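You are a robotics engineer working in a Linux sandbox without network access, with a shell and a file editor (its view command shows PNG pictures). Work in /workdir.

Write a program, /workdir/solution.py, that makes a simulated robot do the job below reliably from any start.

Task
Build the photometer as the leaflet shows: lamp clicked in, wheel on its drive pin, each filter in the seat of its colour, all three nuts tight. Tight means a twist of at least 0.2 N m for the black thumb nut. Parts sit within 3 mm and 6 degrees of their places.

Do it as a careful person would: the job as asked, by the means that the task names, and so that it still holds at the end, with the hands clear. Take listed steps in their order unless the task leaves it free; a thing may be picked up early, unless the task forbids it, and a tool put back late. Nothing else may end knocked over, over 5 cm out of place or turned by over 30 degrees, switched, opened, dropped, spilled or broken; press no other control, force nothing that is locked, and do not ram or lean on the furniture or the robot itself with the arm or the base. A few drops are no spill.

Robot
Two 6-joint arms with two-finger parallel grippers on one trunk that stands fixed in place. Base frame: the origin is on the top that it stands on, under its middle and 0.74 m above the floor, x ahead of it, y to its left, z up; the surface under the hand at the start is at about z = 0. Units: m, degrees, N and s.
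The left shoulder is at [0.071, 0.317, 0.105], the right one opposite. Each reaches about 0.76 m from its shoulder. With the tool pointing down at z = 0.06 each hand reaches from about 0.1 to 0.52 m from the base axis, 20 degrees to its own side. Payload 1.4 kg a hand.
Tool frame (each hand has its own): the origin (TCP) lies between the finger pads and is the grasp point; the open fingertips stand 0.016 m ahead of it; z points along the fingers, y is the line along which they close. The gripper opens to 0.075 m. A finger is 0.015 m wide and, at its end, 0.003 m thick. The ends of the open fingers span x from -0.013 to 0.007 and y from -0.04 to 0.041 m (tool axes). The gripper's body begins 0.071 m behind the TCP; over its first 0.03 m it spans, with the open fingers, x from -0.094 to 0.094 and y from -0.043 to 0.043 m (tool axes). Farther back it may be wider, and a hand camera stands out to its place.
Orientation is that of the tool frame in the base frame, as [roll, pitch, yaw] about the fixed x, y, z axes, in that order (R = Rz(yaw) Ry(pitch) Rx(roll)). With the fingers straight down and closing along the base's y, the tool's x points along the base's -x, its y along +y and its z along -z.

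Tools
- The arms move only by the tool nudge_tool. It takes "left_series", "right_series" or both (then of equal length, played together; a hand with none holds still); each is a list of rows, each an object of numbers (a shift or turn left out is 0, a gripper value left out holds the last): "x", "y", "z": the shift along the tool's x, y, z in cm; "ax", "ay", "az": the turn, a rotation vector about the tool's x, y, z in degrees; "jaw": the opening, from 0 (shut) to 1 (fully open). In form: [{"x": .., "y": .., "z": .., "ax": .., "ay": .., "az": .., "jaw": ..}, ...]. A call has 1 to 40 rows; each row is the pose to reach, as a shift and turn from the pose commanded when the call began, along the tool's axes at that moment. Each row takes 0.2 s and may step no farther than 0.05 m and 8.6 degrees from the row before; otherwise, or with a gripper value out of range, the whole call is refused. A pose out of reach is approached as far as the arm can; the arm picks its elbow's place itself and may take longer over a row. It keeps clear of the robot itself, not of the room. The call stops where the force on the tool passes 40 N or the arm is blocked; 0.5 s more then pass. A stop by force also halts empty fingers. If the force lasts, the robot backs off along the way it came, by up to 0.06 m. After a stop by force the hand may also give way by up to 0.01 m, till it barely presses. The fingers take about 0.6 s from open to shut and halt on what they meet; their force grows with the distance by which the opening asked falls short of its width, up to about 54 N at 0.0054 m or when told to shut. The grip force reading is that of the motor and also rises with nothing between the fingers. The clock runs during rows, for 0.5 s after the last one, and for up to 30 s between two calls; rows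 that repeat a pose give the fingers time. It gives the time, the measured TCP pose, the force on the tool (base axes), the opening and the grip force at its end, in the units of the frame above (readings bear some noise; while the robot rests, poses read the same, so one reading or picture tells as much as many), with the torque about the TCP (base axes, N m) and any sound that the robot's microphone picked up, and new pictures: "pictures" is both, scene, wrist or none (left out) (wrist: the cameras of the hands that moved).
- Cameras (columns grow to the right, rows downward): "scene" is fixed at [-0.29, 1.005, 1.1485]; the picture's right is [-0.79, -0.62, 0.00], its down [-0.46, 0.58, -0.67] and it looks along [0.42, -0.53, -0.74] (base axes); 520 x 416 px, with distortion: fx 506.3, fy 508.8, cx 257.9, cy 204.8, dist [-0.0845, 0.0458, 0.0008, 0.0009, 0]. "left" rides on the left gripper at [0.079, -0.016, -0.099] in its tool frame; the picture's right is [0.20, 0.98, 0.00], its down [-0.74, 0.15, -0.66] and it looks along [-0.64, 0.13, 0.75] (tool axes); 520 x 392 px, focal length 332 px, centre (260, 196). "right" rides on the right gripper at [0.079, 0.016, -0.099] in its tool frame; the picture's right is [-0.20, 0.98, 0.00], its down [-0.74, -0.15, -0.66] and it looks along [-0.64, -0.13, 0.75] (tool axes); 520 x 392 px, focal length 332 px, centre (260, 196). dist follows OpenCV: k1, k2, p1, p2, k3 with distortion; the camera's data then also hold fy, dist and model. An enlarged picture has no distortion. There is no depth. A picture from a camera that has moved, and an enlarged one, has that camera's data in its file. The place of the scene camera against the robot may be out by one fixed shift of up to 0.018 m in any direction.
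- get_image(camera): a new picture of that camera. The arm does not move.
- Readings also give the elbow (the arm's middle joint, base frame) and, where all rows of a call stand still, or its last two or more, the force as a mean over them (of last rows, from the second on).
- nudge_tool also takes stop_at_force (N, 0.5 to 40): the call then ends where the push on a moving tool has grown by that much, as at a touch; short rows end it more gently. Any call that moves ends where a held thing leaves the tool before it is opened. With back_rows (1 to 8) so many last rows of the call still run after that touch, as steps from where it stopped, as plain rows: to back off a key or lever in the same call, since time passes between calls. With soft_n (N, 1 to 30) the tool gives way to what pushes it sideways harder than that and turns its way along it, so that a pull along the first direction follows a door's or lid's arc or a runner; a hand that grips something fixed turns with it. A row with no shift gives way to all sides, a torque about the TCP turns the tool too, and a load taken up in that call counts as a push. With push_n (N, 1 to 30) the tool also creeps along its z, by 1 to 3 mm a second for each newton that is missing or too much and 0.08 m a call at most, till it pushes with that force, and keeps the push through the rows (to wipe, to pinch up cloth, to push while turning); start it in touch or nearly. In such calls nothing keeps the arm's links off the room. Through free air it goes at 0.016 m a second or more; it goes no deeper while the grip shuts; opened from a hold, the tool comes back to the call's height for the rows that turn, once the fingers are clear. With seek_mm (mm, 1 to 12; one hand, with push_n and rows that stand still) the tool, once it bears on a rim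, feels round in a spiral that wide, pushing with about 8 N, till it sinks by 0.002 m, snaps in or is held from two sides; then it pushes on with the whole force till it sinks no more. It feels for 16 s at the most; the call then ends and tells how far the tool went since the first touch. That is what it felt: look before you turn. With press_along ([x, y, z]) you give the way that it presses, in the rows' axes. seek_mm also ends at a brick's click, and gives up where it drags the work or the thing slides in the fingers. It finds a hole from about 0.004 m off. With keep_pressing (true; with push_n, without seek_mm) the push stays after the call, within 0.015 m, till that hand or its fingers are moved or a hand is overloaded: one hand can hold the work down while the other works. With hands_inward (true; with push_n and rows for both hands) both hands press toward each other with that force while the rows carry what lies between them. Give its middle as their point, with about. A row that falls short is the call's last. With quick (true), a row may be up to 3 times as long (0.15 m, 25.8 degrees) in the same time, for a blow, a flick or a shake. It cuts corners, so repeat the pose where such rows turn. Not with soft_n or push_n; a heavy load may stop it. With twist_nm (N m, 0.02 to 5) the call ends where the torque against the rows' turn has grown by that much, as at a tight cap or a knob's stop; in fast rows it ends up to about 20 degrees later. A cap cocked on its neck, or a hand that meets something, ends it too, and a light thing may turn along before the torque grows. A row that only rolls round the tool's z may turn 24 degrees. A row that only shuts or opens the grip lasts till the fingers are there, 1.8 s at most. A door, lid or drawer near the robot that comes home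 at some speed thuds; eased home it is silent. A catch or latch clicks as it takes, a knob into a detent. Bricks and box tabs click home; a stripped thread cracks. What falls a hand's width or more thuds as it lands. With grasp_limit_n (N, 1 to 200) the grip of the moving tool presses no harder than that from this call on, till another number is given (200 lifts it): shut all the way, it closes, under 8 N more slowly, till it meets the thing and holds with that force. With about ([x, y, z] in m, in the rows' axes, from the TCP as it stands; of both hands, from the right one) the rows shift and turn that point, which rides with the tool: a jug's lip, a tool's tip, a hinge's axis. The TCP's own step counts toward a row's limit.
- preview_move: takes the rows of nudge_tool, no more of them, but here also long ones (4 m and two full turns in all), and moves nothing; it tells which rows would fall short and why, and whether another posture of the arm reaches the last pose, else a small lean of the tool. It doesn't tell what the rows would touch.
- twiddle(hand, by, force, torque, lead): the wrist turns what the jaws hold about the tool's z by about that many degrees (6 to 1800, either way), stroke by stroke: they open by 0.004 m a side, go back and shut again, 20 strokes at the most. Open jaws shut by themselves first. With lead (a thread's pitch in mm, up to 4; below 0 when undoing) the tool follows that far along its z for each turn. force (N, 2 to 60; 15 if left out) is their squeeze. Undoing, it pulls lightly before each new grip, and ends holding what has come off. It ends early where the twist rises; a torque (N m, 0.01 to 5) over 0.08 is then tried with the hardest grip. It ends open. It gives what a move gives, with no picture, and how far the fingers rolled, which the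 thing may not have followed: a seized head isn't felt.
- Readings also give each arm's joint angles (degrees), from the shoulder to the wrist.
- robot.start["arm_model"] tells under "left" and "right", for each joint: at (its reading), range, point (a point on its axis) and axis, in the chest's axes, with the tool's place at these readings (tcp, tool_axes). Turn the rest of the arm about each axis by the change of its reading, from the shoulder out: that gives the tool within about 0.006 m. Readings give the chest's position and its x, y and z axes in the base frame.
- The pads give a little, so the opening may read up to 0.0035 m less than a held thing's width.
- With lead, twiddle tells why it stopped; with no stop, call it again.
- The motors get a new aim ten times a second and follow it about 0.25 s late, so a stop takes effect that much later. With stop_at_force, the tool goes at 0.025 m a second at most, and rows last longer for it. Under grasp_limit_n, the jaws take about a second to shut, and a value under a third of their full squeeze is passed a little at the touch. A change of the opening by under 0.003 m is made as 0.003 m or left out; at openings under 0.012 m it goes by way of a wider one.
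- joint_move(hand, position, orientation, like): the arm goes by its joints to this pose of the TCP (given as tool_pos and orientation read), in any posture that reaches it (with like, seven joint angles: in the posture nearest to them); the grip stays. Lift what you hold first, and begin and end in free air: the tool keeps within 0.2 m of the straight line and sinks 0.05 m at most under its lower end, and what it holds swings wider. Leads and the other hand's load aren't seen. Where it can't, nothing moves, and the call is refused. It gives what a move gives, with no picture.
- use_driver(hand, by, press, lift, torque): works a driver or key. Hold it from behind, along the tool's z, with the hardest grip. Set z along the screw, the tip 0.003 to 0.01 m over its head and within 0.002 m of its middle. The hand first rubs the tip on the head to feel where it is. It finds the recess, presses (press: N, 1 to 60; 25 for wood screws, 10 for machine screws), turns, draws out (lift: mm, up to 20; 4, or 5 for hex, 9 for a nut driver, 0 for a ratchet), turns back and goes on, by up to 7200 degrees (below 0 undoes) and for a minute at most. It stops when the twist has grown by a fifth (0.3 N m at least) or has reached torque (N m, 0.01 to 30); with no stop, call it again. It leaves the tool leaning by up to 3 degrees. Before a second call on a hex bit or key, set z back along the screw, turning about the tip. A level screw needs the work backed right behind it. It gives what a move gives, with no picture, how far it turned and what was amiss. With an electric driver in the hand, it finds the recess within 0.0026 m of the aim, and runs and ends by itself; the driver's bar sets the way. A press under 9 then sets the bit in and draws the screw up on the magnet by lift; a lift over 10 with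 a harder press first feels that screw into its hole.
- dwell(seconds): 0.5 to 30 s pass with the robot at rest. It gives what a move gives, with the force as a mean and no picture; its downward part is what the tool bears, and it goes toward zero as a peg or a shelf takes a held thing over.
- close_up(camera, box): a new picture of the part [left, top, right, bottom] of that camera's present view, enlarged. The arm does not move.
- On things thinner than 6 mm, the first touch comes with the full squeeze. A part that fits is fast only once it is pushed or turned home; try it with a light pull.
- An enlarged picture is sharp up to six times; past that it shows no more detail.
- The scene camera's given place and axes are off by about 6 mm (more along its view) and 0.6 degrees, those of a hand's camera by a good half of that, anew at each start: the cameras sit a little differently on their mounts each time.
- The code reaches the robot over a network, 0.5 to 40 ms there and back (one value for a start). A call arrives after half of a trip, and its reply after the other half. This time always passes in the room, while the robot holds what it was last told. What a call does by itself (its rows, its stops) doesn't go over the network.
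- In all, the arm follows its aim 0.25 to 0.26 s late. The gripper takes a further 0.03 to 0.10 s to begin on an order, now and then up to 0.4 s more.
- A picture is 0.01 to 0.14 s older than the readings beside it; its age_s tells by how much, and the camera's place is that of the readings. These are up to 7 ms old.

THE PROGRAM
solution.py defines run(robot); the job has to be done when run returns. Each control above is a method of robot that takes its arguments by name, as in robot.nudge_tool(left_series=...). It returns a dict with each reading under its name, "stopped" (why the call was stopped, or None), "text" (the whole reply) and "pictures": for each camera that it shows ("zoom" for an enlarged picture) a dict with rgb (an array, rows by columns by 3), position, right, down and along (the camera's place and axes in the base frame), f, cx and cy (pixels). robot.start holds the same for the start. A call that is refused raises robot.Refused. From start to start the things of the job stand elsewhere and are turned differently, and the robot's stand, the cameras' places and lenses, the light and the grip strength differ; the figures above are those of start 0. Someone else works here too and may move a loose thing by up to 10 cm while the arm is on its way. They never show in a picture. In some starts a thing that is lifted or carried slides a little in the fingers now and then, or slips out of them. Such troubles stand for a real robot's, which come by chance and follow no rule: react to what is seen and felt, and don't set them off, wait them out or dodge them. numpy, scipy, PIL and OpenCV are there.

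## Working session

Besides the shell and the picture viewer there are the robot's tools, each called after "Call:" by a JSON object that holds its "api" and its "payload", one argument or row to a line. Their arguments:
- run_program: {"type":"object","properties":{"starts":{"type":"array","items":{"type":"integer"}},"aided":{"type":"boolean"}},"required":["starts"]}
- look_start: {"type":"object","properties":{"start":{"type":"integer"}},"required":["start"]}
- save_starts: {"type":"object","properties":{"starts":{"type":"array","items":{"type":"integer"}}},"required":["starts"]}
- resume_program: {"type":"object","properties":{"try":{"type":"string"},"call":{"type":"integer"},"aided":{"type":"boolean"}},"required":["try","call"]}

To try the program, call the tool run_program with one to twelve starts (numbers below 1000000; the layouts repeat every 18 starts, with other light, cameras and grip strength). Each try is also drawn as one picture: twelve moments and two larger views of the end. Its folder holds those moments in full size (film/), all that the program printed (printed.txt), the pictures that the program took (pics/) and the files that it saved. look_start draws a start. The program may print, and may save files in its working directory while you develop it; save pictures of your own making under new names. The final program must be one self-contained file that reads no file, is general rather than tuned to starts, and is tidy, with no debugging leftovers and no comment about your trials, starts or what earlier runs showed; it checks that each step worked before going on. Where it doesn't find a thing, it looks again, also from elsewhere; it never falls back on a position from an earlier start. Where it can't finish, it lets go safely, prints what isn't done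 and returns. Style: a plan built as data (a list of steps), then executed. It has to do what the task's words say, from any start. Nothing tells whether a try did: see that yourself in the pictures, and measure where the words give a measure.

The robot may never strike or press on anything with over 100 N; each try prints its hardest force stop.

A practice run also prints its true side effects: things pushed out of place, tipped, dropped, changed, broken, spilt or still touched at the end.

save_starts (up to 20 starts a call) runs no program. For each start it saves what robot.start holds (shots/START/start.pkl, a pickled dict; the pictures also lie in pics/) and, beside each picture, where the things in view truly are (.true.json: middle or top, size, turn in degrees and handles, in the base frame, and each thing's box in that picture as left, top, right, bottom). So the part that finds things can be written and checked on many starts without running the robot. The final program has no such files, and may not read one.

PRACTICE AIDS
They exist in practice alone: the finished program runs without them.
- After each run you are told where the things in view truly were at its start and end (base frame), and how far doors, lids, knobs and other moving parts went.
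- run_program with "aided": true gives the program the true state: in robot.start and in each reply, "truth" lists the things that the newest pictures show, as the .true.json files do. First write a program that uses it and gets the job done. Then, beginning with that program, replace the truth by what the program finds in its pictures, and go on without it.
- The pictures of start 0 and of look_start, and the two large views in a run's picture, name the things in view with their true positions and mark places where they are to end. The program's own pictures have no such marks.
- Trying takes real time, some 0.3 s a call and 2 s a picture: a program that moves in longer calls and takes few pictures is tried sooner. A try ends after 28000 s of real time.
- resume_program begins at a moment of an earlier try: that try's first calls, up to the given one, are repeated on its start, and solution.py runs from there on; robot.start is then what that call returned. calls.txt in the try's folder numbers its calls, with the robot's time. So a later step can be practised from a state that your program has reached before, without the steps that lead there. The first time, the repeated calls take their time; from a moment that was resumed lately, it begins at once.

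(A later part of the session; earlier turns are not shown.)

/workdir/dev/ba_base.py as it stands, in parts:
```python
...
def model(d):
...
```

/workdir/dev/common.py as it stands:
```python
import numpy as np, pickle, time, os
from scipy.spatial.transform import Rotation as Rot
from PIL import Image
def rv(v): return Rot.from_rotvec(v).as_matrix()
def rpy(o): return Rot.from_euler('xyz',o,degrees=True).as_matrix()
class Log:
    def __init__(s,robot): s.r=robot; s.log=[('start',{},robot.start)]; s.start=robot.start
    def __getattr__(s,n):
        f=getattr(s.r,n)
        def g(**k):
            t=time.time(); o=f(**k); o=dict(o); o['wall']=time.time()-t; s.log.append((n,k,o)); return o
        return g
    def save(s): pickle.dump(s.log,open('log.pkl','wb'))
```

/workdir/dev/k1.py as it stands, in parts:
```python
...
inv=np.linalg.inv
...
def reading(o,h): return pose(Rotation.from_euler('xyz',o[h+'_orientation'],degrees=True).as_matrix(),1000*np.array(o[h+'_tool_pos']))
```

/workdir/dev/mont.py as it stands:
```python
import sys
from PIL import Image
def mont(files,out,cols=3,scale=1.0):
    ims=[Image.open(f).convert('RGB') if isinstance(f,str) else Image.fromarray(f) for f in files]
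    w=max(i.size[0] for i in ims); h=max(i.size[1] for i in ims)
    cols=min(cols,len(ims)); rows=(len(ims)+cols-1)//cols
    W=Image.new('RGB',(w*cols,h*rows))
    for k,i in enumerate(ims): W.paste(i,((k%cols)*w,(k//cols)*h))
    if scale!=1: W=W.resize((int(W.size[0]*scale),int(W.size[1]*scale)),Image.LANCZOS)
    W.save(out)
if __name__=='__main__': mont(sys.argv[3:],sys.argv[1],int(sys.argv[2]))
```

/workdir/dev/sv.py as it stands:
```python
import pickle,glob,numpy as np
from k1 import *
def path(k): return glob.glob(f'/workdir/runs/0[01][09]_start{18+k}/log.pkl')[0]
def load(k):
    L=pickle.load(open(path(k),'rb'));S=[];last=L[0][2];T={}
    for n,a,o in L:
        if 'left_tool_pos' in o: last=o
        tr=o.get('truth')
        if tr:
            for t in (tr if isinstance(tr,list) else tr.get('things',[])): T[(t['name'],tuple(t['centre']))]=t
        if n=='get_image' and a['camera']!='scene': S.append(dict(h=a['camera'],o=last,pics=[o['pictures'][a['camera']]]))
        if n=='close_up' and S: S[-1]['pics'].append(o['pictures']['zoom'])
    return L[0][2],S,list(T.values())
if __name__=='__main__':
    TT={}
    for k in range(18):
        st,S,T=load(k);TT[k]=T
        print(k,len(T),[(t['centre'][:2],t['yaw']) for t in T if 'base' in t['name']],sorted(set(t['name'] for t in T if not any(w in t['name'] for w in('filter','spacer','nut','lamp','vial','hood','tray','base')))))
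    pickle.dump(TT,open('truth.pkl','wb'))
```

View /workdir/v/a.png

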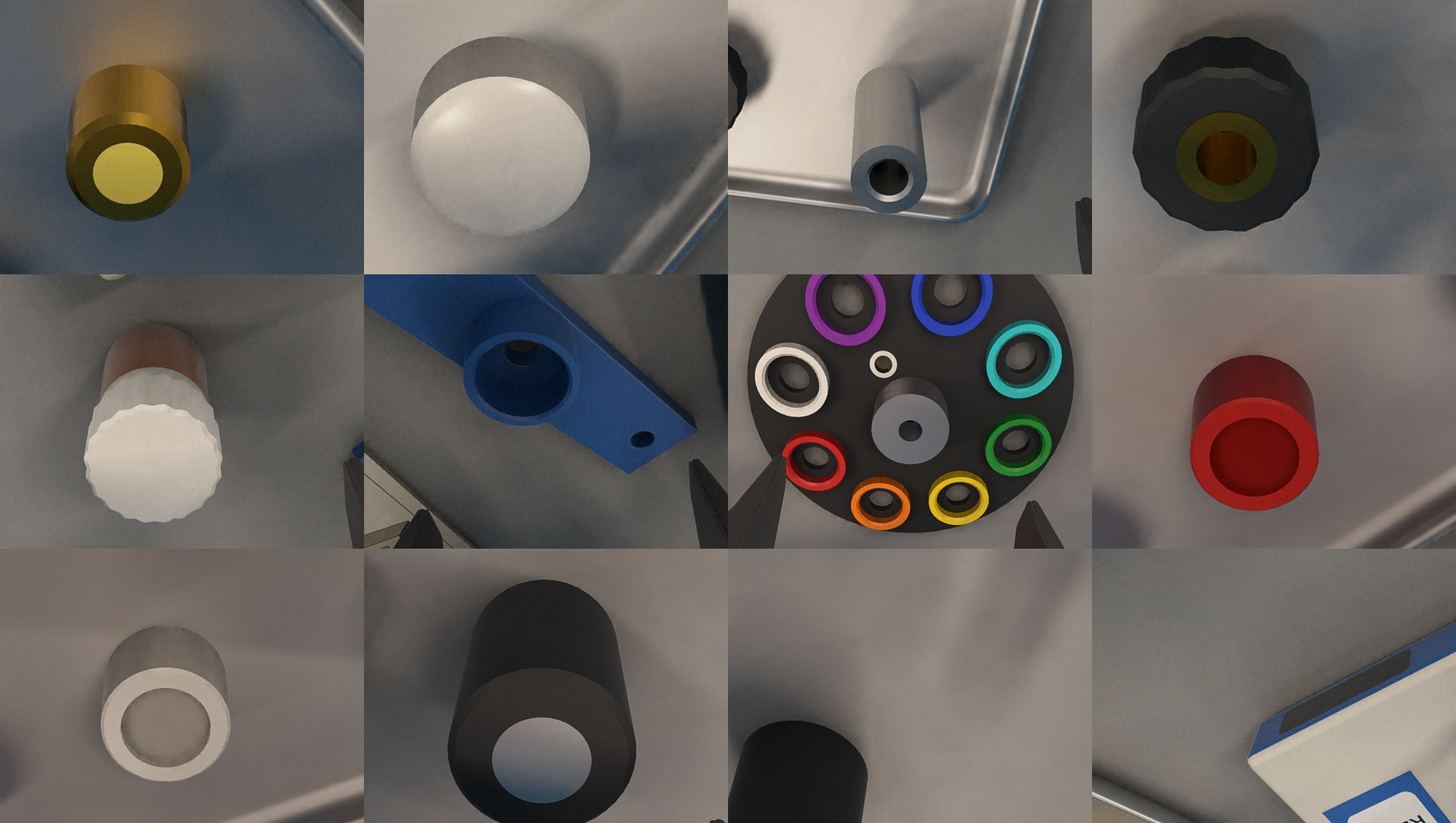

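```bash
cd /workdir/dev/src; cat > 00_head.py <<'E'
"""Builds the photometer in the leaflet's order, guided by the two hand cameras.

Lengths are in millimetres, poses are 4 x 4 matrices, and angles are radians
unless they are written as constants times DEG.
"""
from dataclasses import dataclass, field
from functools import cached_property

import cv2
import numpy as np
from numpy.linalg import inv, norm
from scipy.optimize import least_squares
from scipy.spatial import ConvexHull
from scipy.spatial.transform import Rotation

DEG = np.pi / 180

E
cat > 10_geometry.py <<'E'

# ------------------------------------------------------------------ geometry

def turn(axis, angle):
    """Pose(s) turned about axis 0, 1 or 2."""
    angle = np.asarray(angle, float)
    i, j = (axis + 1) % 3, (axis + 2) % 3
    pose = np.zeros(angle.shape + (4, 4)) + np.eye(4)
    pose[..., i, i] = pose[..., j, j] = np.cos(angle)
    pose[..., j, i], pose[..., i, j] = np.sin(angle), -np.sin(angle)
    return pose


def shift(x=0.0, y=0.0, z=0.0):
    """Pose(s) shifted without a turn."""
    place = np.stack(np.broadcast_arrays(x, y, z), -1)
    pose = np.zeros(place.shape[:-1] + (4, 4)) + np.eye(4)
    pose[..., :3, 3] = place
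    return pose


def twisted(twist):
    """The pose given by a shift and a rotation vector."""
    pose = shift(*twist[:3])
    pose[:3, :3] = Rotation.from_rotvec(twist[3:]).as_matrix()
    return pose


def twist_of(pose):
    """Shift and rotation vector of one pose or of a row of poses."""
    return np.concatenate([pose[..., :3, 3], Rotation.from_matrix(pose[..., :3, :3]).as_rotvec()], -1)


def carried(pose, points):
    """Points taken from the frame of the pose(s) into the parent frame."""
    return points @ np.swapaxes(pose[..., :3, :3], -1, -2) + pose[..., None, :3, 3]


def yaw_of(pose):
    return np.arctan2(pose[1, 0], pose[0, 0])


def lean_of(pose):
    return np.arccos(np.clip(pose[2, 2], -1, 1))


def levelled(pose):
    return shift(*pose[:3, 3]) @ turn(2, yaw_of(pose))


def wrapped(angle, period=2 * np.pi):
    return (angle + period / 2) % period - period / 2


def circle(radius, z, count, at=(0, 0)):
    angle = np.arange(count) * 2 * np.pi / count
    return np.c_[at[0] + radius * np.cos(angle), at[1] + radius * np.sin(angle), np.full(count, z)]


class Shape:
    """A thing's visible edges and its solid pieces, in its own frame."""

    def __init__(self):
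        self.edges = np.zeros((0, 3, 3))  # point, direction, and the side it is seen from
        self.walls, self.drums, self.blocks = [], [], []

    def rim(self, radius, z, facing=0, at=(0, 0)):
        """A level circle; facing 1 keeps only the half toward the eye, -1 the other half."""
        count = int(np.clip(5 * radius, 20, 100))
        out = circle(1, 0, count)
        return self._add(circle(radius, z, count, at), np.cross([0, 0, 1], out), facing * out)

    def line(self, start, end, facing=(0, 0, 0)):
        span = np.subtract(end, start)
        count = max(3, int(norm(span) / 4))
        return self._add(start + np.outer((np.arange(count) + 0.5) / count, span), span / norm(span), facing)

    def wall(self, radius, low, high, at=(0, 0)):
        """The two outlines of an upright cylinder."""
        self.walls.append((np.array(at), radius, np.linspace(low, high, int(4 + (high - low) / 3))))
        return self

    def drum(self, radius, low, high, at=(0, 0)):
        """A solid upright cylinder."""
        self.drums.append((np.array(at), radius, low, high))
        return self

    def block(self, corners):
        """A convex solid."""
        self.blocks.append(np.unique(ConvexHull(corners).equations.round(6), axis=0))
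        return self

    def box(self, xs, ys, zs):
        return self.block([(x, y, z) for x in xs for y in ys for z in zs])

    def _add(self, *columns):
        self.edges = np.concatenate([self.edges, np.stack(np.broadcast_arrays(*columns), 1)])
        return self

    def outline(self, eye):
        """Points and directions of the edges that face the eye and are not hidden by the shape."""
        point, direction, facing = self.edges.transpose(1, 0, 2)
        sight = (eye - point) / norm(eye - point, axis=1, keepdims=True)
        seen = (facing * sight).sum(1) >= 0.08 * norm(facing, axis=1)
        points, directions = [point[seen]], [direction[seen]]
        for at, radius, heights in self.walls:
            away = eye[:2] - at
            for side in (-1, 1):
                angle = np.arctan2(away[1], away[0]) + side * np.arccos(min(1, radius / norm(away)))
                points.append(circle(0, 0, len(heights), at + radius * np.array([np.cos(angle), np.sin(angle)])))
                points[-1][:, 2] = heights
                directions.append(np.tile([0, 0, 1.0], (len(heights), 1)))
        points, directions = np.vstack(points), np.vstack(directions)
        seen = ~self.hides(points, eye, -0.3)
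        return points[seen], directions[seen]

    def hides(self, points, eye, margin):
        """Which points have a solid, grown by the margin, between them and the eye."""
        hidden = np.zeros(len(points), bool)
        ray = eye - points + 1e-9
        for at, radius, low, high in self.drums:
            ends = (np.array([[low - margin], [high + margin]]) - points[:, 2]) / ray[:, 2]
            enter, leave = np.clip(np.sort(ends, 0), 0, 1)
            start = points[:, :2] - at
            nearest = np.clip(-(start * ray[:, :2]).sum(1) / (ray[:, :2] ** 2).sum(1), enter, leave)
            hidden |= (leave > enter) & (norm(start + nearest[:, None] * ray[:, :2], axis=1) < radius + margin)
        for planes in self.blocks:
            rate = ray @ planes[:, :3].T
            crossing = (margin - points @ planes[:, :3].T - planes[:, 3]) / rate
            enter = np.where(rate < 0, crossing, 0).max(1).clip(0)
            hidden |= np.where(rate > 0, crossing, 1).min(1).clip(max=1) > enter
        return hidden

    def distance(self, points):
        """How far each point is, at least, from the solids; below zero inside."""
        gaps = [np.maximum(norm(points[..., :2] - at, axis=-1) - radius,
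                           np.maximum(low - points[..., 2], points[..., 2] - high))
                for at, radius, low, high in self.drums]
        gaps += [(points @ planes[:, :3].T + planes[:, 3]).max(-1) for planes in self.blocks]
        return np.min(gaps, 0)

E
cat > 30_vision.py <<'E'

# -------------------------------------------------------------------- vision

def sample(image, pixels):
    pixels = pixels.astype(np.float32)
    return cv2.remap(image, pixels[..., 0], pixels[..., 1], cv2.INTER_LINEAR)


def edge_field(image, floor):
    """Edges as vectors at twice their angle: long where an edge is clear, whatever its sign."""
    gx, gy = cv2.Sobel(image, -1, 1, 0, scale=1 / 8), cv2.Sobel(image, -1, 0, 1, scale=1 / 8)
    xx, yy, xy = (cv2.transform(a * b, np.ones((1, 3))) for a, b in ((gx, gx), (gy, gy), (gx, gy)))
    return np.dstack([xx - yy, 2 * xy]) / (xx + yy + floor ** 2)[..., None]


class Picture:
    """One picture with its lens, the camera's pose and the hand that shows in it."""

    def __init__(self, data, eye, hand):
        self.rgb = cv2.GaussianBlur(data["rgb"].astype(np.float32), (0, 0), 0.8)
        self.focal, self.centre = data["f"], np.array([data["cx"], data["cy"]]) - 0.5
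        self.size = np.array(self.rgb.shape[1::-1])
        self.eye, self.hand = eye, hand

    @cached_property
    def grain(self):
        """The slope of brightness that noise alone gives."""
        return max(0.5, float(np.median(norm(cv2.Sobel(self.rgb, -1, 1, 0, scale=1 / 8)[::3, ::3], axis=2))))

    @cached_property
    def edges(self):
        return edge_field(self.rgb, 3 * self.grain)

    def project(self, points):
        local = carried(inv(self.eye), points)
        return self.centre + self.focal * local[..., :2] / np.maximum(local[..., 2:], 1)

    def shows(self, points, others=(), margin=2.0):
        """Which points are in the frame and hidden neither by the hand nor by other (shape, pose) pairs."""
        pixels = self.project(points)
        seen = ((pixels > 3) & (pixels < self.size - 4)).all(1)
        for shape, pose, grown in [(*self.hand, margin)] + [(*other, 0.5) for other in others]:
            back = inv(pose)
            seen &= ~shape.hides(carried(back, points), (back @ self.eye)[:3, 3], grown)
        return seen


class Outline:
    """A shape's visible edge points in one picture, and how they move with the shape."""

    def __init__(self, picture, shape, pose, others, margin):
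        self.picture = picture
        points, directions = shape.outline((inv(pose) @ picture.eye)[:3, 3])
        seen = picture.shows(carried(pose, points), others, margin)
        points, directions = points[seen], directions[seen]
        view = inv(picture.eye) @ pose
        local = carried(view, points)
        self.pixels = picture.project(carried(pose, points))
        self.scale = picture.focal / local[:, 2]
        lens = np.zeros((len(points), 2, 3))
        lens[:, 0, 0] = lens[:, 1, 1] = 1
        lens[:, :, 2] = -local[:, :2] / local[:, 2:]
        by_shift = self.scale[:, None, None] * lens @ view[:3, :3]
        self.motion = np.concatenate([by_shift, np.cross(points[:, None], by_shift)], 2)
        along = np.einsum("nij,nj->ni", by_shift, directions)
        self.along = along / norm(along, axis=1, keepdims=True)
        self.across = self.along[:, ::-1] * [-1, 1]

    def agreement(self, twists, blur):
        """How well the picture's edges follow the outline after each of the twists."""
        edges = cv2.GaussianBlur(self.picture.edges, (0, 0), blur) if blur else self.picture.edges
        found = sample(edges, self.pixels + np.tensordot(twists, self.motion, (1, 2)))
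        x, y = self.across.T
        return (found * np.c_[x * x - y * y, 2 * x * y]).sum(2).mean(1)

    def misses(self, reach):
        """How far across the outline the likeliest edge lies, in pixels, and how clear it is."""
        steps = np.arange(-reach - 1.5, reach + 1.6, 0.5)
        grid = self.pixels[:, None] + steps[:, None] * self.across[:, None]
        profile = sum(sample(self.picture.rgb, grid + k * self.along[:, None]) for k in (-1.5, 0, 1.5))
        slope = norm(profile[:, 4:] - profile[:, :-4], axis=2) / 6
        before, here, after = slope[:, :-2], slope[:, 1:-1], slope[:, 2:]
        merit = np.sqrt(here) * (here >= after) * (here > before) * np.exp(-1.4 * (steps[3:-3] / reach) ** 2)
        best = np.arange(len(merit)), merit.argmax(1)
        before, here, after = before[best], here[best], after[best]
        miss = steps[3:-3][best[1]] + 0.25 * (before - after) / np.minimum(before - 2 * here + after, -1e-6)
        return miss, (merit[best] > 0) * here ** 2 / (here ** 2 + (3 * self.picture.grain) ** 2)


@dataclass
class Fit:
    pose: np.ndarray
    quality: float = 0.0  # from 0 for no likeness to 1 for every edge in place
    count: int = 0  # edge points in view
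    certainty: np.ndarray = None  # inverse covariance of a twist of the pose, from the pictures alone

    def good(self, quality=0.3, count=25):
        return self.quality > quality and self.count >= count


def search(outline, spread):
    """The twist, within about twice the spread, that lays the outline best on the picture's edges."""
    random = np.random.default_rng(0)
    seeds = np.zeros((1, 6))
    width = np.sqrt(((outline.motion * spread) ** 2).sum((1, 2)).mean())
    for stage in range(5):
        share = 1.2 * 0.4 ** stage
        if width * share < 2:
            break
        twists = seeds[random.integers(len(seeds), size=2000)] + share * spread * random.normal(size=(2000, 6))
        twists[:len(seeds)] = seeds
        merit = outline.agreement(twists, max(1.0, width * share / 6))
        seeds = twists[np.argsort(-merit * np.exp(-0.02 * ((twists / spread) ** 2).sum(1)))[:12]]
    return seeds[0]


def fit(shape, guess, spread, pictures, others=(), margin=2.0):
    """Lays a shape on the pictures' edges, from a guess and its spread along and about the shape's axes."""
    spread = np.multiply(spread, [1, 1, 1, DEG, DEG, DEG])

    def outlines(pose):
        every = [Outline(picture, shape, pose, others, margin) for picture in pictures]
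        return [outline for outline in every if len(outline.pixels) >= 8]

    first = outlines(guess)
    if not first:
        return Fit(guess)
    pose, certainty = guess @ twisted(search(first[0], spread)), None
    for reach in (5, 4, 3, 3, 2, 2, 2):
        rows, misses = [np.zeros((0, 6))], [[]]
        for outline in outlines(pose):
            miss, clear = outline.misses(reach)
            noise = np.hypot(0.5, 0.15 * outline.scale)
            weight = np.sqrt(clear / (1 + (miss / np.maximum(noise, reach - 2.0)) ** 2)) / noise
            rows.append(weight[:, None] * np.einsum("ni,nij->nj", outline.across, outline.motion))
            misses.append(weight * miss)
        rows, prior = np.vstack(rows), np.diag(spread ** -2.0)
        certainty = rows.T @ rows
        pull = rows.T @ np.concatenate(misses) - prior @ twist_of(inv(guess) @ pose)
        pose = pose @ twisted(np.linalg.solve(certainty + prior, pull))
    last = outlines(pose)
    counts = [len(outline.pixels) for outline in last]
    quality = np.dot([outline.agreement(np.zeros((1, 6)), 0)[0] for outline in last], counts) / max(1, sum(counts))
    return Fit(pose, quality, sum(counts), certainty)

E
cd ..; cat > build.sh <<'E'
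#!/bin/sh
cat /workdir/dev/src/[0-8]*.py > /workdir/dev/lib.py
cat /workdir/dev/src/*.py > /workdir/dev/full.py
E
chmod +x build.sh; ./build.sh; python3 - <<'E'
from sv import load
from mont import mont
import numpy as np
ims=[]
for k in (0,1,2,3):
    st,S,T=load(k)
    for h in('left','right'):
        ims.append(np.max([s['pics'][0]['rgb'] for s in S if s['h']==h],0))
mont(ims,'/workdir/v/a.png',4,.75)
E
```

```text
(no output)
```

View /workdir/v/a.png

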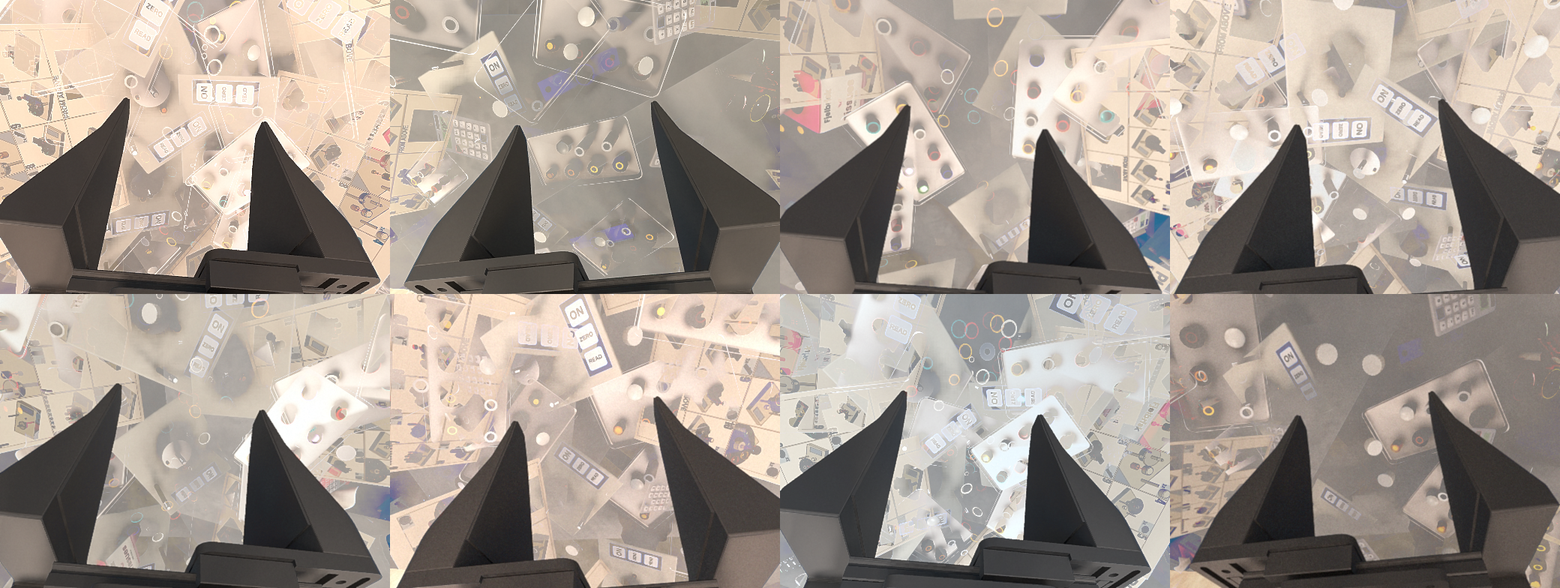

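```bash
cd /workdir/dev/src; cat > 20_things.py <<'E'

# -------------------------------------------------------------------- things

SPINDLE, STUD, DRIVE_PIN = (-30, 0), (18, 0), (-30, -22.5)  # on the base
POSTS = ((18, 66), (18, -66))
SEAT_COLOURS = ("red", "orange", "yellow", "green", "teal", "blue", "purple", "white")
SEATS = {colour: tuple(at[:2]) for colour, at in zip(SEAT_COLOURS, circle(48, 0, 8))}  # on the wheel


@dataclass(eq=False)
class Kind:
    """What one sort of thing looks like. Its frame lies at the middle of its foot."""
    name: str
    shape: Shape
    height: float
    rings: list  # (radius, height) of the circles that catch the eye from above
    patches: list  # (colour, points of that colour)
    ring_at: tuple = (0, 0)
    period: float = 0.0  # the turn after which it looks the same again; 0 if it is round


def base_kind():
    shape = Shape().box((-110, 110), (-85, 85), (0, 31.8))
    for side in (-1, 1):
        shape.line((80 + 20 * side, -54, 32.2), (80 + 20 * side, 54, 32.2))
        shape.line((61, 55 * side, 32.2), (99, 55 * side, 32.2))
        for y in (48.5, 19.74, 14.48):
            shape.line((70, y * side, 32.2), (90, y * side, 32.2))
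        for y in (-34, 0, 34):
            shape.line((80.12 + 15.32 * side, y - 10, 32.2), (80.12 + 15.32 * side, y + 10, 32.2))
        shape.line((110 * side, -75, 31.6), (110 * side, 75, 31.6), (-side, 0, 0))
        shape.line((-100, 85 * side, 31.6), (100, 85 * side, 31.6), (0, -side, 0))
    for at, low, top in ((SPINDLE, 56, 88), (POSTS[0], 32, 100), (POSTS[1], 32, 100)):
        shape.wall(4, low + 2, top - 18, at).rim(3, top, at=at).drum(4, low, top - 1, at)
    shape.rim(28, 56, at=SPINDLE).drum(28, 53, 56, SPINDLE).rim(20, 32, 1, SPINDLE).drum(20, 32, 53, SPINDLE)
    shape.rim(4, 38, at=STUD).rim(5, 32, 1, STUD).drum(5, 32, 37, STUD)
    frame = [(x, y, 32) for x in (62.4, 97.7) for y in (-40, -17, 17, 40)] + [(80, 52, 32), (80, -52, 32)]
    top = [(x, y, 32) for x in (-95, -70, 45) for y in (-70, -45, 45, 70)]
    return Kind("base", shape, 100, [(28, 56)], [("label", np.array(frame)), ("pale", np.array(top))],
                SPINDLE, 360 * DEG)


def wheel_kind():
    shape = Shape().rim(66, 4, -1).rim(66, 0, 1).drum(66, 0, 4).rim(15, 20).rim(4.55, 20).drum(15, 4, 20)
    shape.rim(5.25, 4.2, at=(0, -22.5))
    patches = [("black", circle(60, 4, 16)[1::2])]
    for colour, at in SEATS.items():
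        shape.rim(13.9, 9, -1, at).rim(13.9, 4, 1, at).rim(10.9, 9, at=at).drum(13.9, 4, 9, at)
        patches.append((colour, circle(12.4, 9, 8, at)))
    return Kind("wheel", shape, 20, [(66, 3)], patches, period=360 * DEG)


def bridge_kind():
    shape = Shape().box((-19, 19), (-80, 80), (0, 8)).rim(18.6, 24).rim(16.07, 24).drum(18.6, 8, 24)
    for side in (-1, 1):
        for z, facing in ((8, -side), (0, side)):
            shape.line((19 * side, -77, z), (19 * side, 77, z), (facing, 0, 0))
            shape.line((-17, 80 * side, z), (17, 80 * side, z), (0, facing, 0))
        shape.rim(4.95, 8, at=(0, 66 * side))
    plate = [(x, y, 8) for x in (-12, 12) for y in (-72, -55, -40, 40, 55, 72)]
    return Kind("bridge", shape, 24, [(18.6, 24), (16, 24)], [("navy", np.array(plate))], period=180 * DEG)


def filter_kind(colour):
    shape = Shape().rim(10, 15.4).rim(6.94, 16).rim(10, 1.1, 1).wall(10, 2, 14).drum(10, 1.1, 15.4)
    return Kind(colour + " filter", shape, 16, [(10, 15.4)], [(colour, circle(8.4, 16, 12))])


BASE, WHEEL, BRIDGE = base_kind(), wheel_kind(), bridge_kind()
FILTERS = {colour: filter_kind(colour) for colour in SEAT_COLOURS}
PLUG = Kind("lamp plug",
            Shape().rim(5, 16.2).rim(9, 14.8).rim(9, 0, 1).wall(9, 1, 13).drum(9, 0, 14.8),
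            16, [(9, 14.8), (5, 16.2)], [("lamp", circle(2.5, 16.2, 6)), ("brass", circle(7.3, 16, 10))])
DIFFUSER = Kind("diffuser",
                Shape().rim(13, 13).rim(13, 0, 1).wall(13, 1, 12).drum(13, 0, 13),
                14, [(13, 13)], [("white", np.vstack([circle(10, 13.5, 8), circle(4, 14, 4)]))])
NUT = Kind("thumb nut",
           Shape().rim(7, 16).rim(4.2, 16).rim(12.94, 14.6, -1).rim(12.94, 5.2, 1).drum(12.94, 5.2, 14.6),
           16, [(13, 14.6), (7, 16)], [("dark", circle(10, 16, 10)), ("brass", circle(5.6, 16, 8))])
SPACER = Kind("spacer",
              Shape().rim(9, 48).rim(5.66, 48).rim(9, 0, 1).wall(9, 2, 46).drum(9, 0, 48),
              48, [(9, 48), (5, 48)], [("steel", circle(7.3, 48, 8)), ("bore", circle(1.5, 48, 4))])
VIAL = Kind("vial",
            Shape().rim(15.6, 53).rim(14.5, 0, 1).wall(14.5, 2, 28).wall(16, 38, 50).drum(14.5, 0, 36).drum(15.6, 36, 53),
            53, [(15.8, 53)], [("white", np.vstack([circle(12, 53, 8), circle(5, 53, 4)]))])
HOOD = Kind("hood",
            Shape().rim(12, 62.3).rim(23, 60, -1).rim(21, 62, 1).rim(23, 0, 1).wall(23, 2, 58).drum(23, 0, 60),
            62, [(23, 60), (12, 62.3)], [("black", circle(17, 62, 12)), ("steel", circle(6, 62.3, 6))])


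def hand_shape(opening):
    """The fingers and the gripper's body in the tool's frame."""
    shape = Shape().box((-60, 12), (-70, 70), (-140, -62))
    for side in (-1, 1):
        section = {16: (-2, 3), 0: (-17, 5), -48: (-58, 26), -70: (-58, 26)}  # height: (far edge, thickness)
        for ends in ((16, 0), (0, -48, -70)):
            shape.block([(x, side * (opening / 2 + y), z) for z in ends
                         for x in (7, section[z][0]) for y in (0, section[z][1])])
    return shape

E
cat >> 30_vision.py <<'E'

def ring_scores(edges, radius):
    """For each pixel, how well the edges round it make a circle of that radius."""
    y, x = np.mgrid[-int(radius) - 2:int(radius) + 3, -int(radius) - 2:int(radius) + 3] + 1e-6
    band = np.exp(-((np.hypot(x, y) - radius) / max(0.7, 0.03 * radius)) ** 2)
    band /= band.sum() * (x * x + y * y)
    return cv2.filter2D(edges[0], -1, band * (x * x - y * y)) + cv2.filter2D(edges[1], -1, band * 2 * x * y)


class Plan:
    """A picture redrawn as if the camera looked straight down, so that level circles are round."""

    def __init__(self, picture):
        self.picture = picture
        focal, (cx, cy) = picture.focal, picture.centre
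        lens = np.array([[focal, 0, cx], [0, focal, cy], [0, 0, 1]]) @ picture.eye[:3, :3].T
        corners = np.array([(u, v, 1) for u in (0, picture.size[0]) for v in (0, picture.size[1])]) @ inv(lens).T
        corners = focal * np.clip(corners[:, :2] / np.maximum(-corners[:, 2:], 1e-3), -1.5, 1.5)
        self.origin = corners.min(0)
        size = np.maximum(corners.max(0) - self.origin, 8).astype(int)
        warp = lens @ [[1, 0, self.origin[0]], [0, 1, self.origin[1]], [0, 0, -focal]]
        image = cv2.warpPerspective(picture.rgb, warp, tuple(size), flags=cv2.INTER_LINEAR | cv2.WARP_INVERSE_MAP)
        self.edges, self.known = cv2.split(edge_field(image, 3 * picture.grain)), {}

    def circles(self, rings, floor):
        """Places (x, y, score) where such rings show on a thing that stands at the floor's height."""
        key = tuple(rings), floor
        if key not in self.known:
            eye, focal = self.picture.eye[:3, 3], self.picture.focal
            depth = max(eye[2] - floor - rings[0][1], 40)
            scores = sum(ring_scores(self.edges, radius * focal / depth) for radius, _ in rings) / len(rings)
            v, u = np.nonzero((scores >= cv2.dilate(scores, np.ones((7, 7)))) & (scores > 0.2))
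            best = np.argsort(-scores[v, u])[:40]
            self.known[key] = np.c_[eye[:2] + (np.c_[u, v] + self.origin) * depth / focal, scores[v, u]][best]
        return self.known[key]

E
cd ..; ./build.sh; cat > t1.py <<'E'
from lib import *
from sv import load
import k1,pickle,time,sys
from mont import mont
np.set_printoptions(precision=2,suppress=True,linewidth=170)
def E0(h):
    s=1 if h=='left' else -1
    al=np.array([-.643,.133*s,.754]);ri=np.array([.203*s,.979,0]);return k1.pose(Rotation.from_matrix(np.c_[ri,np.cross(al,ri),al]).as_matrix(),[79,-16*s,-99.5])
def yawscan(pic,kind,xy,z=0):
    P,T,F=kind.shape.edges.transpose(1,0,2);m=norm(F,axis=1)==0;P,T=P[m],T[m]
    ys=np.arange(0,kind.period,2*DEG);W=shift(*xy,z)@turn(2,ys)@shift(*-np.array(kind.ring_at))
    u=pic.project(carried(W,P));t=pic.project(carried(W,P+T))-u;t/=norm(t,axis=-1,keepdims=True)
    f=sample(cv2.GaussianBlur(pic.edges,(0,0),1.5),u);s=(f[...,0]*(t[...,1]**2-t[...,0]**2)-2*f[...,1]*t[...,0]*t[...,1]).mean(1)
    return W[s.argmax()],s.max()
def draw(pic,shape,pose,im=None,col=(255,0,255)):
    im=pic.rgb.astype(np.uint8) if im is None else im
    for x,y in Outline(pic,shape,pose,(),2).pixels: im[int(round(y)),int(round(x))]=col
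    return im
if __name__=='__main__':
  out={}
  for k in range(18):
    st,S,T=load(k);t=time.time();ims=[];line=''
    for s in S:
        tool=k1.reading(s['o'],s['h']);pic=Picture(s['pics'][0],tool@E0(s['h']),(hand_shape(75),tool))
        C=Plan(pic).circles(BASE.rings,0)
        C=[c for c in C if 150<c[0]<480 and abs(c[1])<450][:4];best=None
        for c in C:
            W,sc=yawscan(pic,BASE,c[:2])
            if best is None or sc>best[1]: best=W,sc,c[2]
        if best is None or best[1]<.1: continue
        F=fit(BASE.shape,best[0],[3,3,10,2,2,2],[pic])
        if F.good(.35,150):
            F2=fit(BASE.shape,F.pose,[1,1,3,2,2,1],[Picture(p,pic.eye,pic.hand) for p in s['pics']])
            out.setdefault(k,[]).append(dict(h=s['h'],tool=tool,X=inv(pic.eye)@F2.pose,cert=F2.certainty,q=F2.quality,n=F2.count,pose=F2.pose))
            line+=f" {s['h'][0]}({F.pose[0,3]:.0f},{F.pose[1,3]:.0f},{F.pose[2,3]:.0f}|{lean_of(F.pose)/DEG:.1f},{yaw_of(F.pose)/DEG+90:.0f}|{F.quality:.2f})"
    print(k,f'{time.time()-t:.0f}s',line)
  pickle.dump(out,open('basefits.pkl','wb'))
E
python3 t1.py
```

```text
0 4s  l(351,201,0|3.8,-3|0.82) l(357,183,6|2.9,-3|0.86) l(351,200,3|2.8,-2|0.86) l(338,216,-7|2.7,-2|0.76)
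1 4s  l(329,-129,13|2.1,-3|0.81) l(333,-114,3|2.5,-3|0.75) r(355,-90,15|2.9,0|0.86) r(351,-108,6|3.5,-0|0.87) r(339,-123,-7|3.7,-0|0.90)
2 5s  l(331,49,-6|2.6,-1|0.86) l(340,65,-8|1.6,-1|0.86) l(327,60,-12|2.4,-1|0.85) r(340,53,5|0.6,-1|0.84) r(346,53,3|0.8,-2|0.86)
3 4s  l(339,199,-7|1.5,2|0.82) l(331,200,-8|2.6,3|0.85) l(337,199,-8|1.2,2|0.85) l(342,202,-6|2.0,2|0.70) r(337,211,-5|1.7,2|0.79)
4 4s  l(335,-11,4|2.5,-6|0.84) l(320,4,-9|1.9,-5|0.80) r(339,8,4|0.8,1|0.84) r(337,-0,-3|0.7,1|0.80)
5 4s  l(359,-104,2|1.5,1|0.83) l(340,152,-6|3.4,-11|0.38) r(342,-74,15|3.9,-1|0.87) r(354,-83,17|3.7,-1|0.88) r(360,-102,10|3.2,-1|0.98)
6 4s  l(329,282,-6|2.0,98|0.42) l(294,234,-6|3.2,2|0.89) l(303,228,-4|4.1,3|0.82) r(268,259,10|0.8,4|0.85)
7 4s  l(308,24,-9|4.2,89|0.42) l(286,-2,4|0.6,-2|0.89) l(281,2,1|1.2,-2|0.82) r(287,-9,-7|1.6,1|0.90) r(278,-5,-12|2.3,1|0.84)
8 4s  r(345,-312,1|3.0,-0|0.88) r(346,-300,2|2.4,-0|0.88) r(340,-288,1|2.3,-1|0.76) r(349,-313,4|2.3,-1|0.79) r(339,-327,-3|3.4,-1|0.93)
9 5s  l(366,-84,-9|1.0,172|0.42) r(334,-126,-13|4.5,4|0.87) r(315,-119,-19|5.5,4|0.77)
10 4s  l(335,-206,-6|0.7,-0|0.79) l(346,-137,1|5.4,155|0.36) r(329,-200,-10|2.8,-3|0.82) r(324,-213,-15|4.0,-3|0.75) r(325,-204,-13|3.0,-2|0.90) r(336,-191,-8|3.5,-2|0.83)
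11 4s  l(342,188,2|3.2,-2|0.81) l(337,179,-2|3.3,-2|0.85) l(340,180,2|2.6,-2|0.87) l(344,192,3|1.7,-2|0.69)
12 4s  l(350,-96,4|1.7,-0|0.81) l(342,-88,-13|2.1,0|0.80) r(323,-114,-4|4.2,0|0.88) r(320,-120,-7|4.2,0|0.85)
13 4s  l(328,354,0|3.2,182|0.42) l(322,297,-3|1.9,2|0.87) l(319,306,-2|2.8,2|0.80) l(332,303,1|1.4,1|0.81) l(334,301,3|1.9,1|0.81) r(341,295,-12|0.7,-0|0.79)
14 5s  l(342,-86,-4|2.3,4|0.83) r(343,-118,-4|2.2,-1|0.90) r(347,-109,2|3.3,0|0.80) r(338,-112,-8|2.9,-0|0.85) r(328,-111,-12|4.4,1|0.98)
15 4s  l(326,11,-17|3.3,1|0.80) l(327,-7,-9|3.5,1|0.84) r(339,-20,-15|2.7,-5|0.83) r(340,-18,-12|1.9,-4|0.86) r(345,-4,-11|2.4,-4|0.85)
16 4s  l(322,204,-12|3.6,2|0.86) l(334,198,-10|2.0,2|0.82) l(341,197,-4|2.8,1|0.71) r(333,215,7|1.5,2|0.84) r(415,-12,2|2.1,211|0.38)
17 4s  l(334,189,3|2.1,2|0.80) l(322,194,-1|3.2,2|0.85) l(333,201,0|2.3,3|0.84) l(340,200,7|2.5,2|0.68) r(353,202,6|1.2,-2|0.84)
```

```bash
cd /workdir/dev; python3 - <<'E'
import pickle,json,glob
T=pickle.load(open('truth.pkl','rb'))
seen=set()
for k in T:
    for t in T[k]:
        if not any(w in t['name'] for w in('filter','spacer','nut','lamp','vial','hood','tray','base')): print(k,{a:b for a,b in t.items() if a!='box'})
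E
cat > t2.py <<'E'
from t1 import *
ims=[]
B=pickle.load(open('basefits.pkl','rb'))
for k in range(18):
    st,S,T=load(k);acc=[]
    xs,ys=np.meshgrid(np.arange(850,-50,-3.5),np.arange(900,-900,-3.5),indexing='ij');P=np.stack([xs,ys,0*xs],-1)
    best=np.full(xs.shape,1e9);im=np.zeros(xs.shape+(3,),np.uint8)
    for s in S:
        tool=k1.reading(s['o'],s['h']);pic=Picture(s['pics'][0],tool@E0(s['h']),(hand_shape(75),tool))
        ok=pic.shows(P.reshape(-1,3),margin=5).reshape(xs.shape);d=norm(P-pic.eye[:3,3],axis=-1);ok&=d<best
        im[ok]=sample(pic.rgb,pic.project(P.reshape(-1,3)).reshape(xs.shape+(2,)))[ok];best[ok]=d[ok]
    for x in(500,600): im[int((850-x)/3.5),::4]=(255,0,0)
    cv2.putText(im,str(k),(2,15),0,.5,(255,255,0));ims.append(im)
mont(ims,'/workdir/v/a.png',3)
E
python3 t2.py
```

```text
5 {'name': 'tissue box', 'centre': [0.705, 0.46, 0.085], 'size': [0.115, 0.115, 0.169], 'yaw': -82.0, 'tilt': 0, 'foot_top_z': [0.0, 0.169]}
16 {'name': 'leaflet', 'centre': [0.662, 0.119, 0.133], 'size': [0.42, 0.193, 0.265], 'yaw': -98.0, 'tilt': 0, 'foot_top_z': [0.0, 0.265]}
16 {'name': 'pencil', 'centre': [0.698, -0.394, 0.089], 'size': [0.172, 0.008, 0.008], 'yaw': -29.0, 'tilt': 83, 'foot_top_z': [0.004, 0.175]}
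16 {'name': 'pen', 'centre': [0.701, -0.425, 0.075], 'size': [0.142, 0.012, 0.01], 'yaw': 29.0, 'tilt': 83, 'foot_top_z': [0.003, 0.146]}
16 {'name': 'pen', 'centre': [0.724, -0.438, 0.075], 'size': [0.142, 0.012, 0.01], 'yaw': 91.0, 'tilt': 96, 'foot_top_z': [0.003, 0.146]}
```

View /workdir/v/a.png

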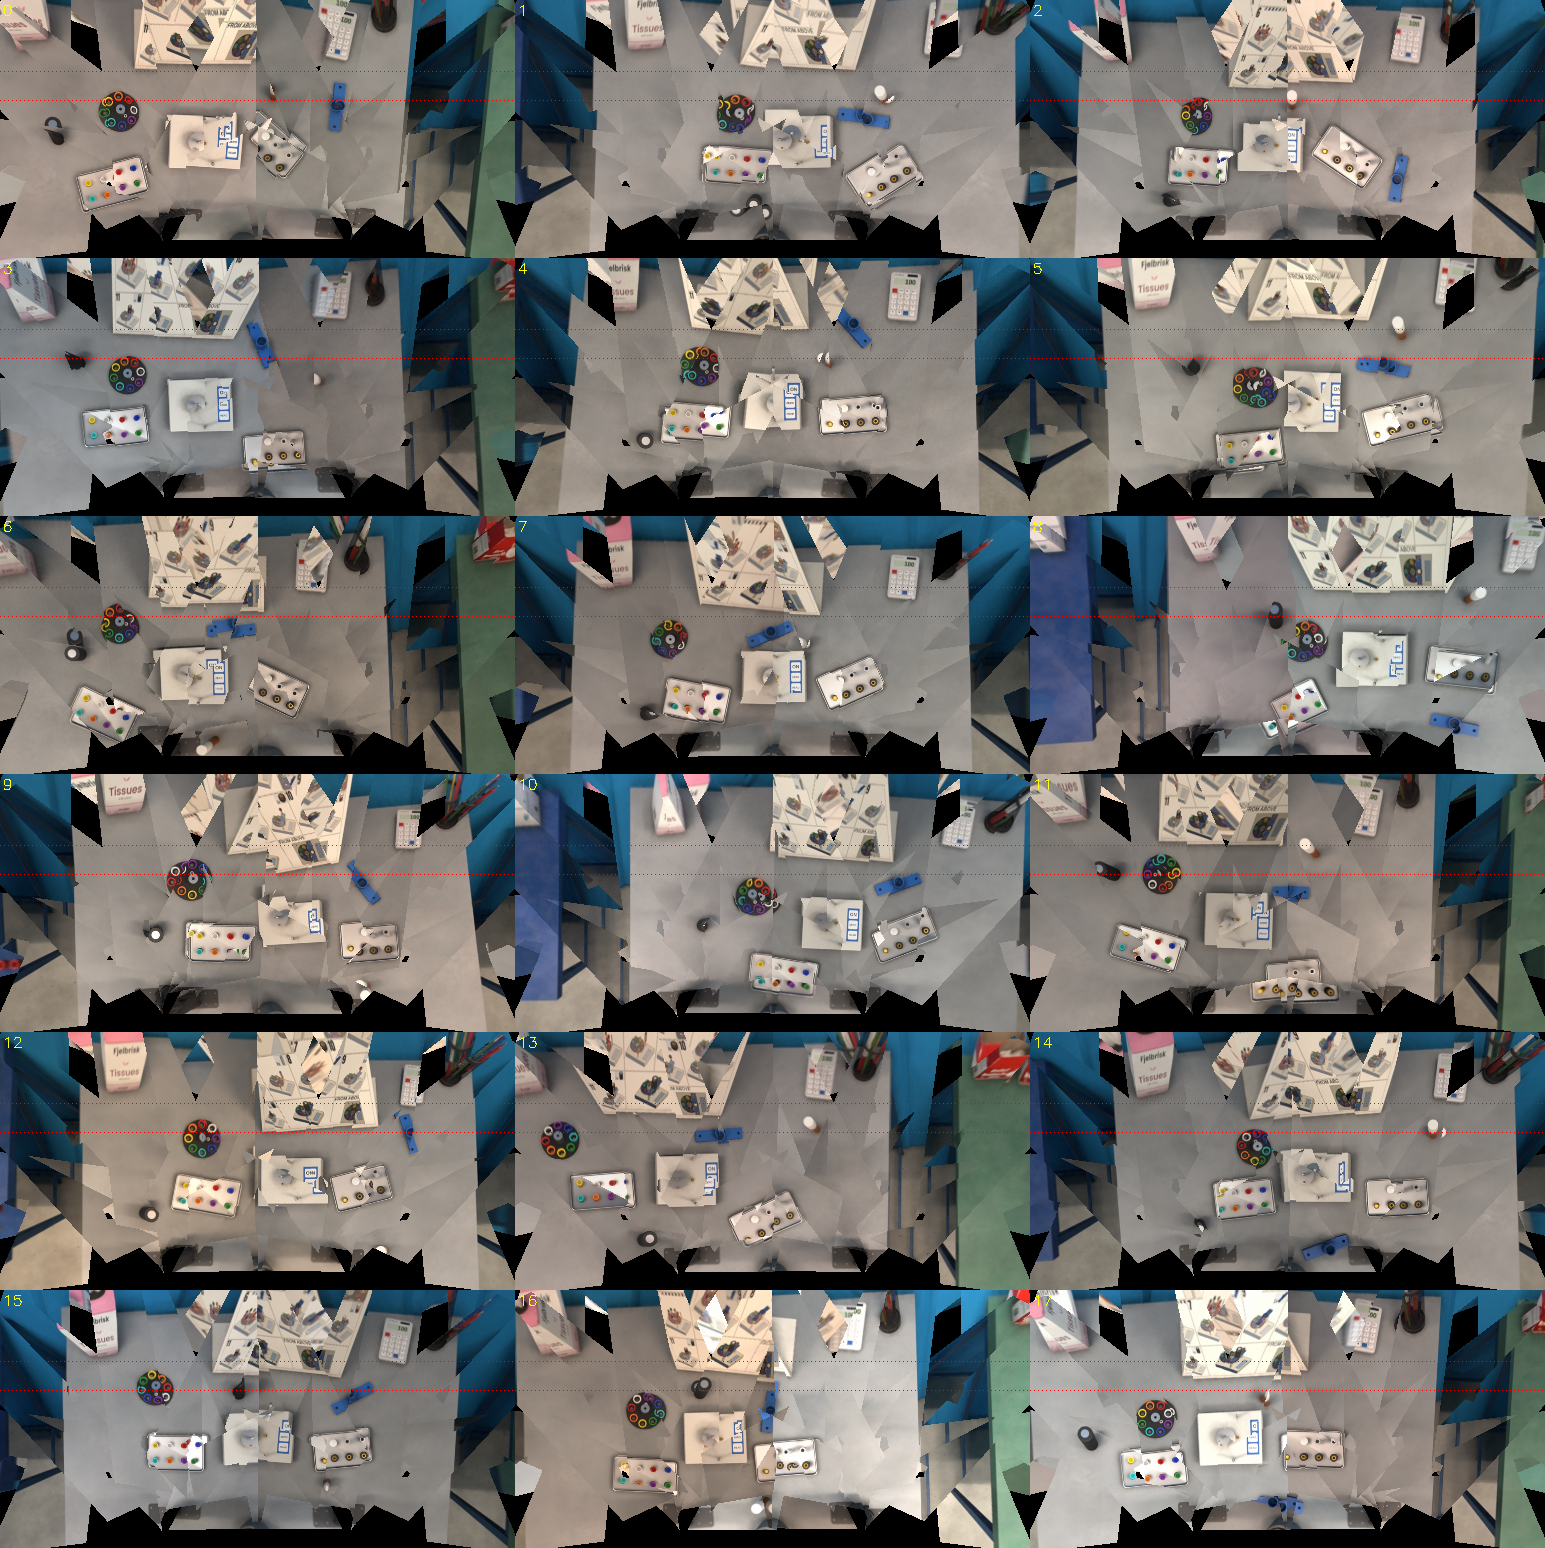

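```bash
cd /workdir/dev
cat > src/40_arm.py <<'E'

# ---------------------------------------------------------------------- arms

JOINT_LOW = np.array([-140, -85, 24, -88, -85, -118]) * DEG
JOINT_HIGH = np.array([140, 115, 172, 88, 85, 118]) * DEG
FULL_OPENING = 75.0


class Chain:
    """The arm as a turntable, three parallel joints and a wrist that swings and rolls."""

    def __init__(self, model, chest):
        points, axes = 1000 * (np.array(model["point"]) + chest), np.array(model["axis"])
        wrist = points[5] + axes[5] * np.dot(points[6] - points[5], axes[5])
        forearm = points[4] - points[3]
        self.axis = points[0, :2]
        self.shoulder = norm((points[1] - points[0])[:2]), points[1, 2]
        self.links = norm([points[3] - points[1], forearm, wrist - points[4]], axis=1)
        self.bend = (model["at"][1] + model["at"][3]) * DEG - np.arctan2(norm(forearm[:2]), forearm[2])
        self.tip = np.array(model["tool_axes"]) @ (1000 * (np.array(model["tcp"]) + chest) - wrist)

    def pitches(self, joints):
        return np.cumsum(joints[..., 1:4], -1) - [0, self.bend, 0]

    def pose(self, joints):
        pitch = self.pitches(joints)
        wrist = shift(self.shoulder[0] + np.sin(pitch) @ self.links, 0, self.shoulder[1] + np.cos(pitch) @ self.links)
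        return (shift(*self.axis) @ turn(2, joints[..., 0]) @ wrist @ turn(1, pitch[..., 2])
                @ turn(0, joints[..., 4]) @ turn(2, joints[..., 5]) @ shift(*self.tip))

    def joints(self, pose):
        """Joint angles for the pose(s); out of reach, the elbow comes out straight."""
        upper, fore, hand = self.links
        wrist = (pose @ shift(*-self.tip))[..., :3, 3] - [*self.axis, self.shoulder[1]]
        bearing = np.arctan2(wrist[..., 1], wrist[..., 0])
        local = turn(2, -bearing) @ pose
        pitch = np.arctan2(local[..., 0, 2], local[..., 2, 2]) % (2 * np.pi)
        out = norm(wrist[..., :2], axis=-1) - self.shoulder[0] - hand * np.sin(pitch)
        up = wrist[..., 2] - hand * np.cos(pitch)
        elbow = np.arccos(np.clip((out ** 2 + up ** 2 - upper ** 2 - fore ** 2) / (2 * upper * fore), -1, 1))
        lean = np.arctan2(out, up) - np.arctan2(fore * np.sin(elbow), upper + fore * np.cos(elbow))
        return np.stack([bearing, lean, elbow + self.bend, pitch - lean - elbow - self.bend,
                         -np.arcsin(np.clip(local[..., 1, 2], -1, 1)),
                         np.arctan2(local[..., 1, 0], local[..., 1, 1])], -1)

E
./build.sh; cat > ../solution.py <<'E'
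import sys; sys.path.insert(0,'/workdir/dev')
from t1 import *
from common import Log
BY=[200,-100,50,200,0,-100,250,0,-300,-100,-200,200,-100,300,-100,0,200,200]
def run(robot):
    r=Log(robot);t0=time.time();out=[]
    try:
        C={h:Chain(r.start['arm_model'][h],r.start['chest position']) for h in('left','right')}
        last=[r.start]
        def now(h): return C[h].joints(k1.reading(last[0],h))
        def swing(h,g):
            n=2
            while True:
                T=C[h].pose(np.linspace(now(h),g,n+1));D=twist_of(inv(T[:-1])@T[1:])
                if max(norm(D[:,:3],axis=1).max()/46,norm(D[:,3:],axis=1).max()/DEG/8.3)<=1: break
                n+=1
            rows=[dict(zip(['x','y','z','ax','ay','az'],map(float,np.r_[d[:3]/10,d[3:]/DEG]))) for d in twist_of(inv(T[0])@T[1:])]
            o=last[0]=r.nudge_tool(**{h+'_series':rows})
            if o['stopped'] or 'reach' in o['text'] or 'meet' in o['text']: print(h,o['stopped'],[l for l in o['text'].split('\n') if 'reach' in l or 'meet' in l])
        M={'left':np.array([-1,1,1,1,-1,-1])*DEG,'right':DEG}
        for h in C: swing(h,np.r_[now(h)[0],np.array([-10,75,85,0,0])*DEG]);swing(h,M[h]*np.array([-50,-10,75,80,0,60]))
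        wy=[t['centre'][1] for t in r.start['truth'] if 'wheel' in t['name']]
        T=pickle.load(open('/workdir/dev/truth.pkl','rb'))
        names={(t['name'],tuple(t['centre'])) for t in r.start['truth']}
        k=max(T,key=lambda k:len(names&{(t['name'],tuple(t['centre'])) for t in T[k]}))
        B=np.array([285 if k in(6,7) else 335,BY[k],40]);rng=np.random.default_rng(k)
        for h in C:
            n=40000
            W=shift(*(B+rng.uniform([-200,-200,115],[100,200,300],(n,3))).T)@turn(2,rng.uniform(-np.pi,np.pi,n))@turn(1,np.pi-rng.uniform(-5,35,n)*DEG)@turn(0,rng.uniform(-20,20,n)*DEG)
            q=C[h].joints(W);ok=((q>JOINT_LOW+.06)&(q<JOINT_HIGH-.06)).all(1)
            E=W@E0(h);c=carried(inv(E),B[None]*1.)[:,0];u=c[:,:2]/c[:,2:]*332
            ok&=(abs(u[:,0])<90)&(u[:,1]>-150)&(u[:,1]<-60)&(c[:,2]<380)&(c[:,2]>0)&(E[:,2,3]>200)&(norm(E[:,:2,3],axis=1)>170)&(W[:,0,3]<B[0]+70)
            Q=q[ok][:16];print(h,ok.sum())
            if not len(Q): continue
            Q=Q[np.argsort(Q[:,5])]
            swing(h,np.r_[Q[0,0],np.array([-10,75,80,0])*DEG,Q[0,5]])
            for g in Q:
                q0=now(h);swing(h,g)
                pics=[r.get_image(camera=h)['pictures'][h]]+[r.close_up(camera=h,box=b)['pictures']['zoom'] for b in([60,0,260,150],[260,0,460,150])]
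                out.append(dict(h=h,prev=q0,o=last[0],pics=pics))
            swing(h,np.r_[now(h)[0],np.array([-10,75,80,0,0])*DEG]);swing(h,M[h]*np.array([-50,-10,75,80,0,60]))
        print('wall',time.time()-t0)
    finally: pickle.dump((r.start,B,out),open('cal.pkl','wb'))
E
```

```text
(no output)
```

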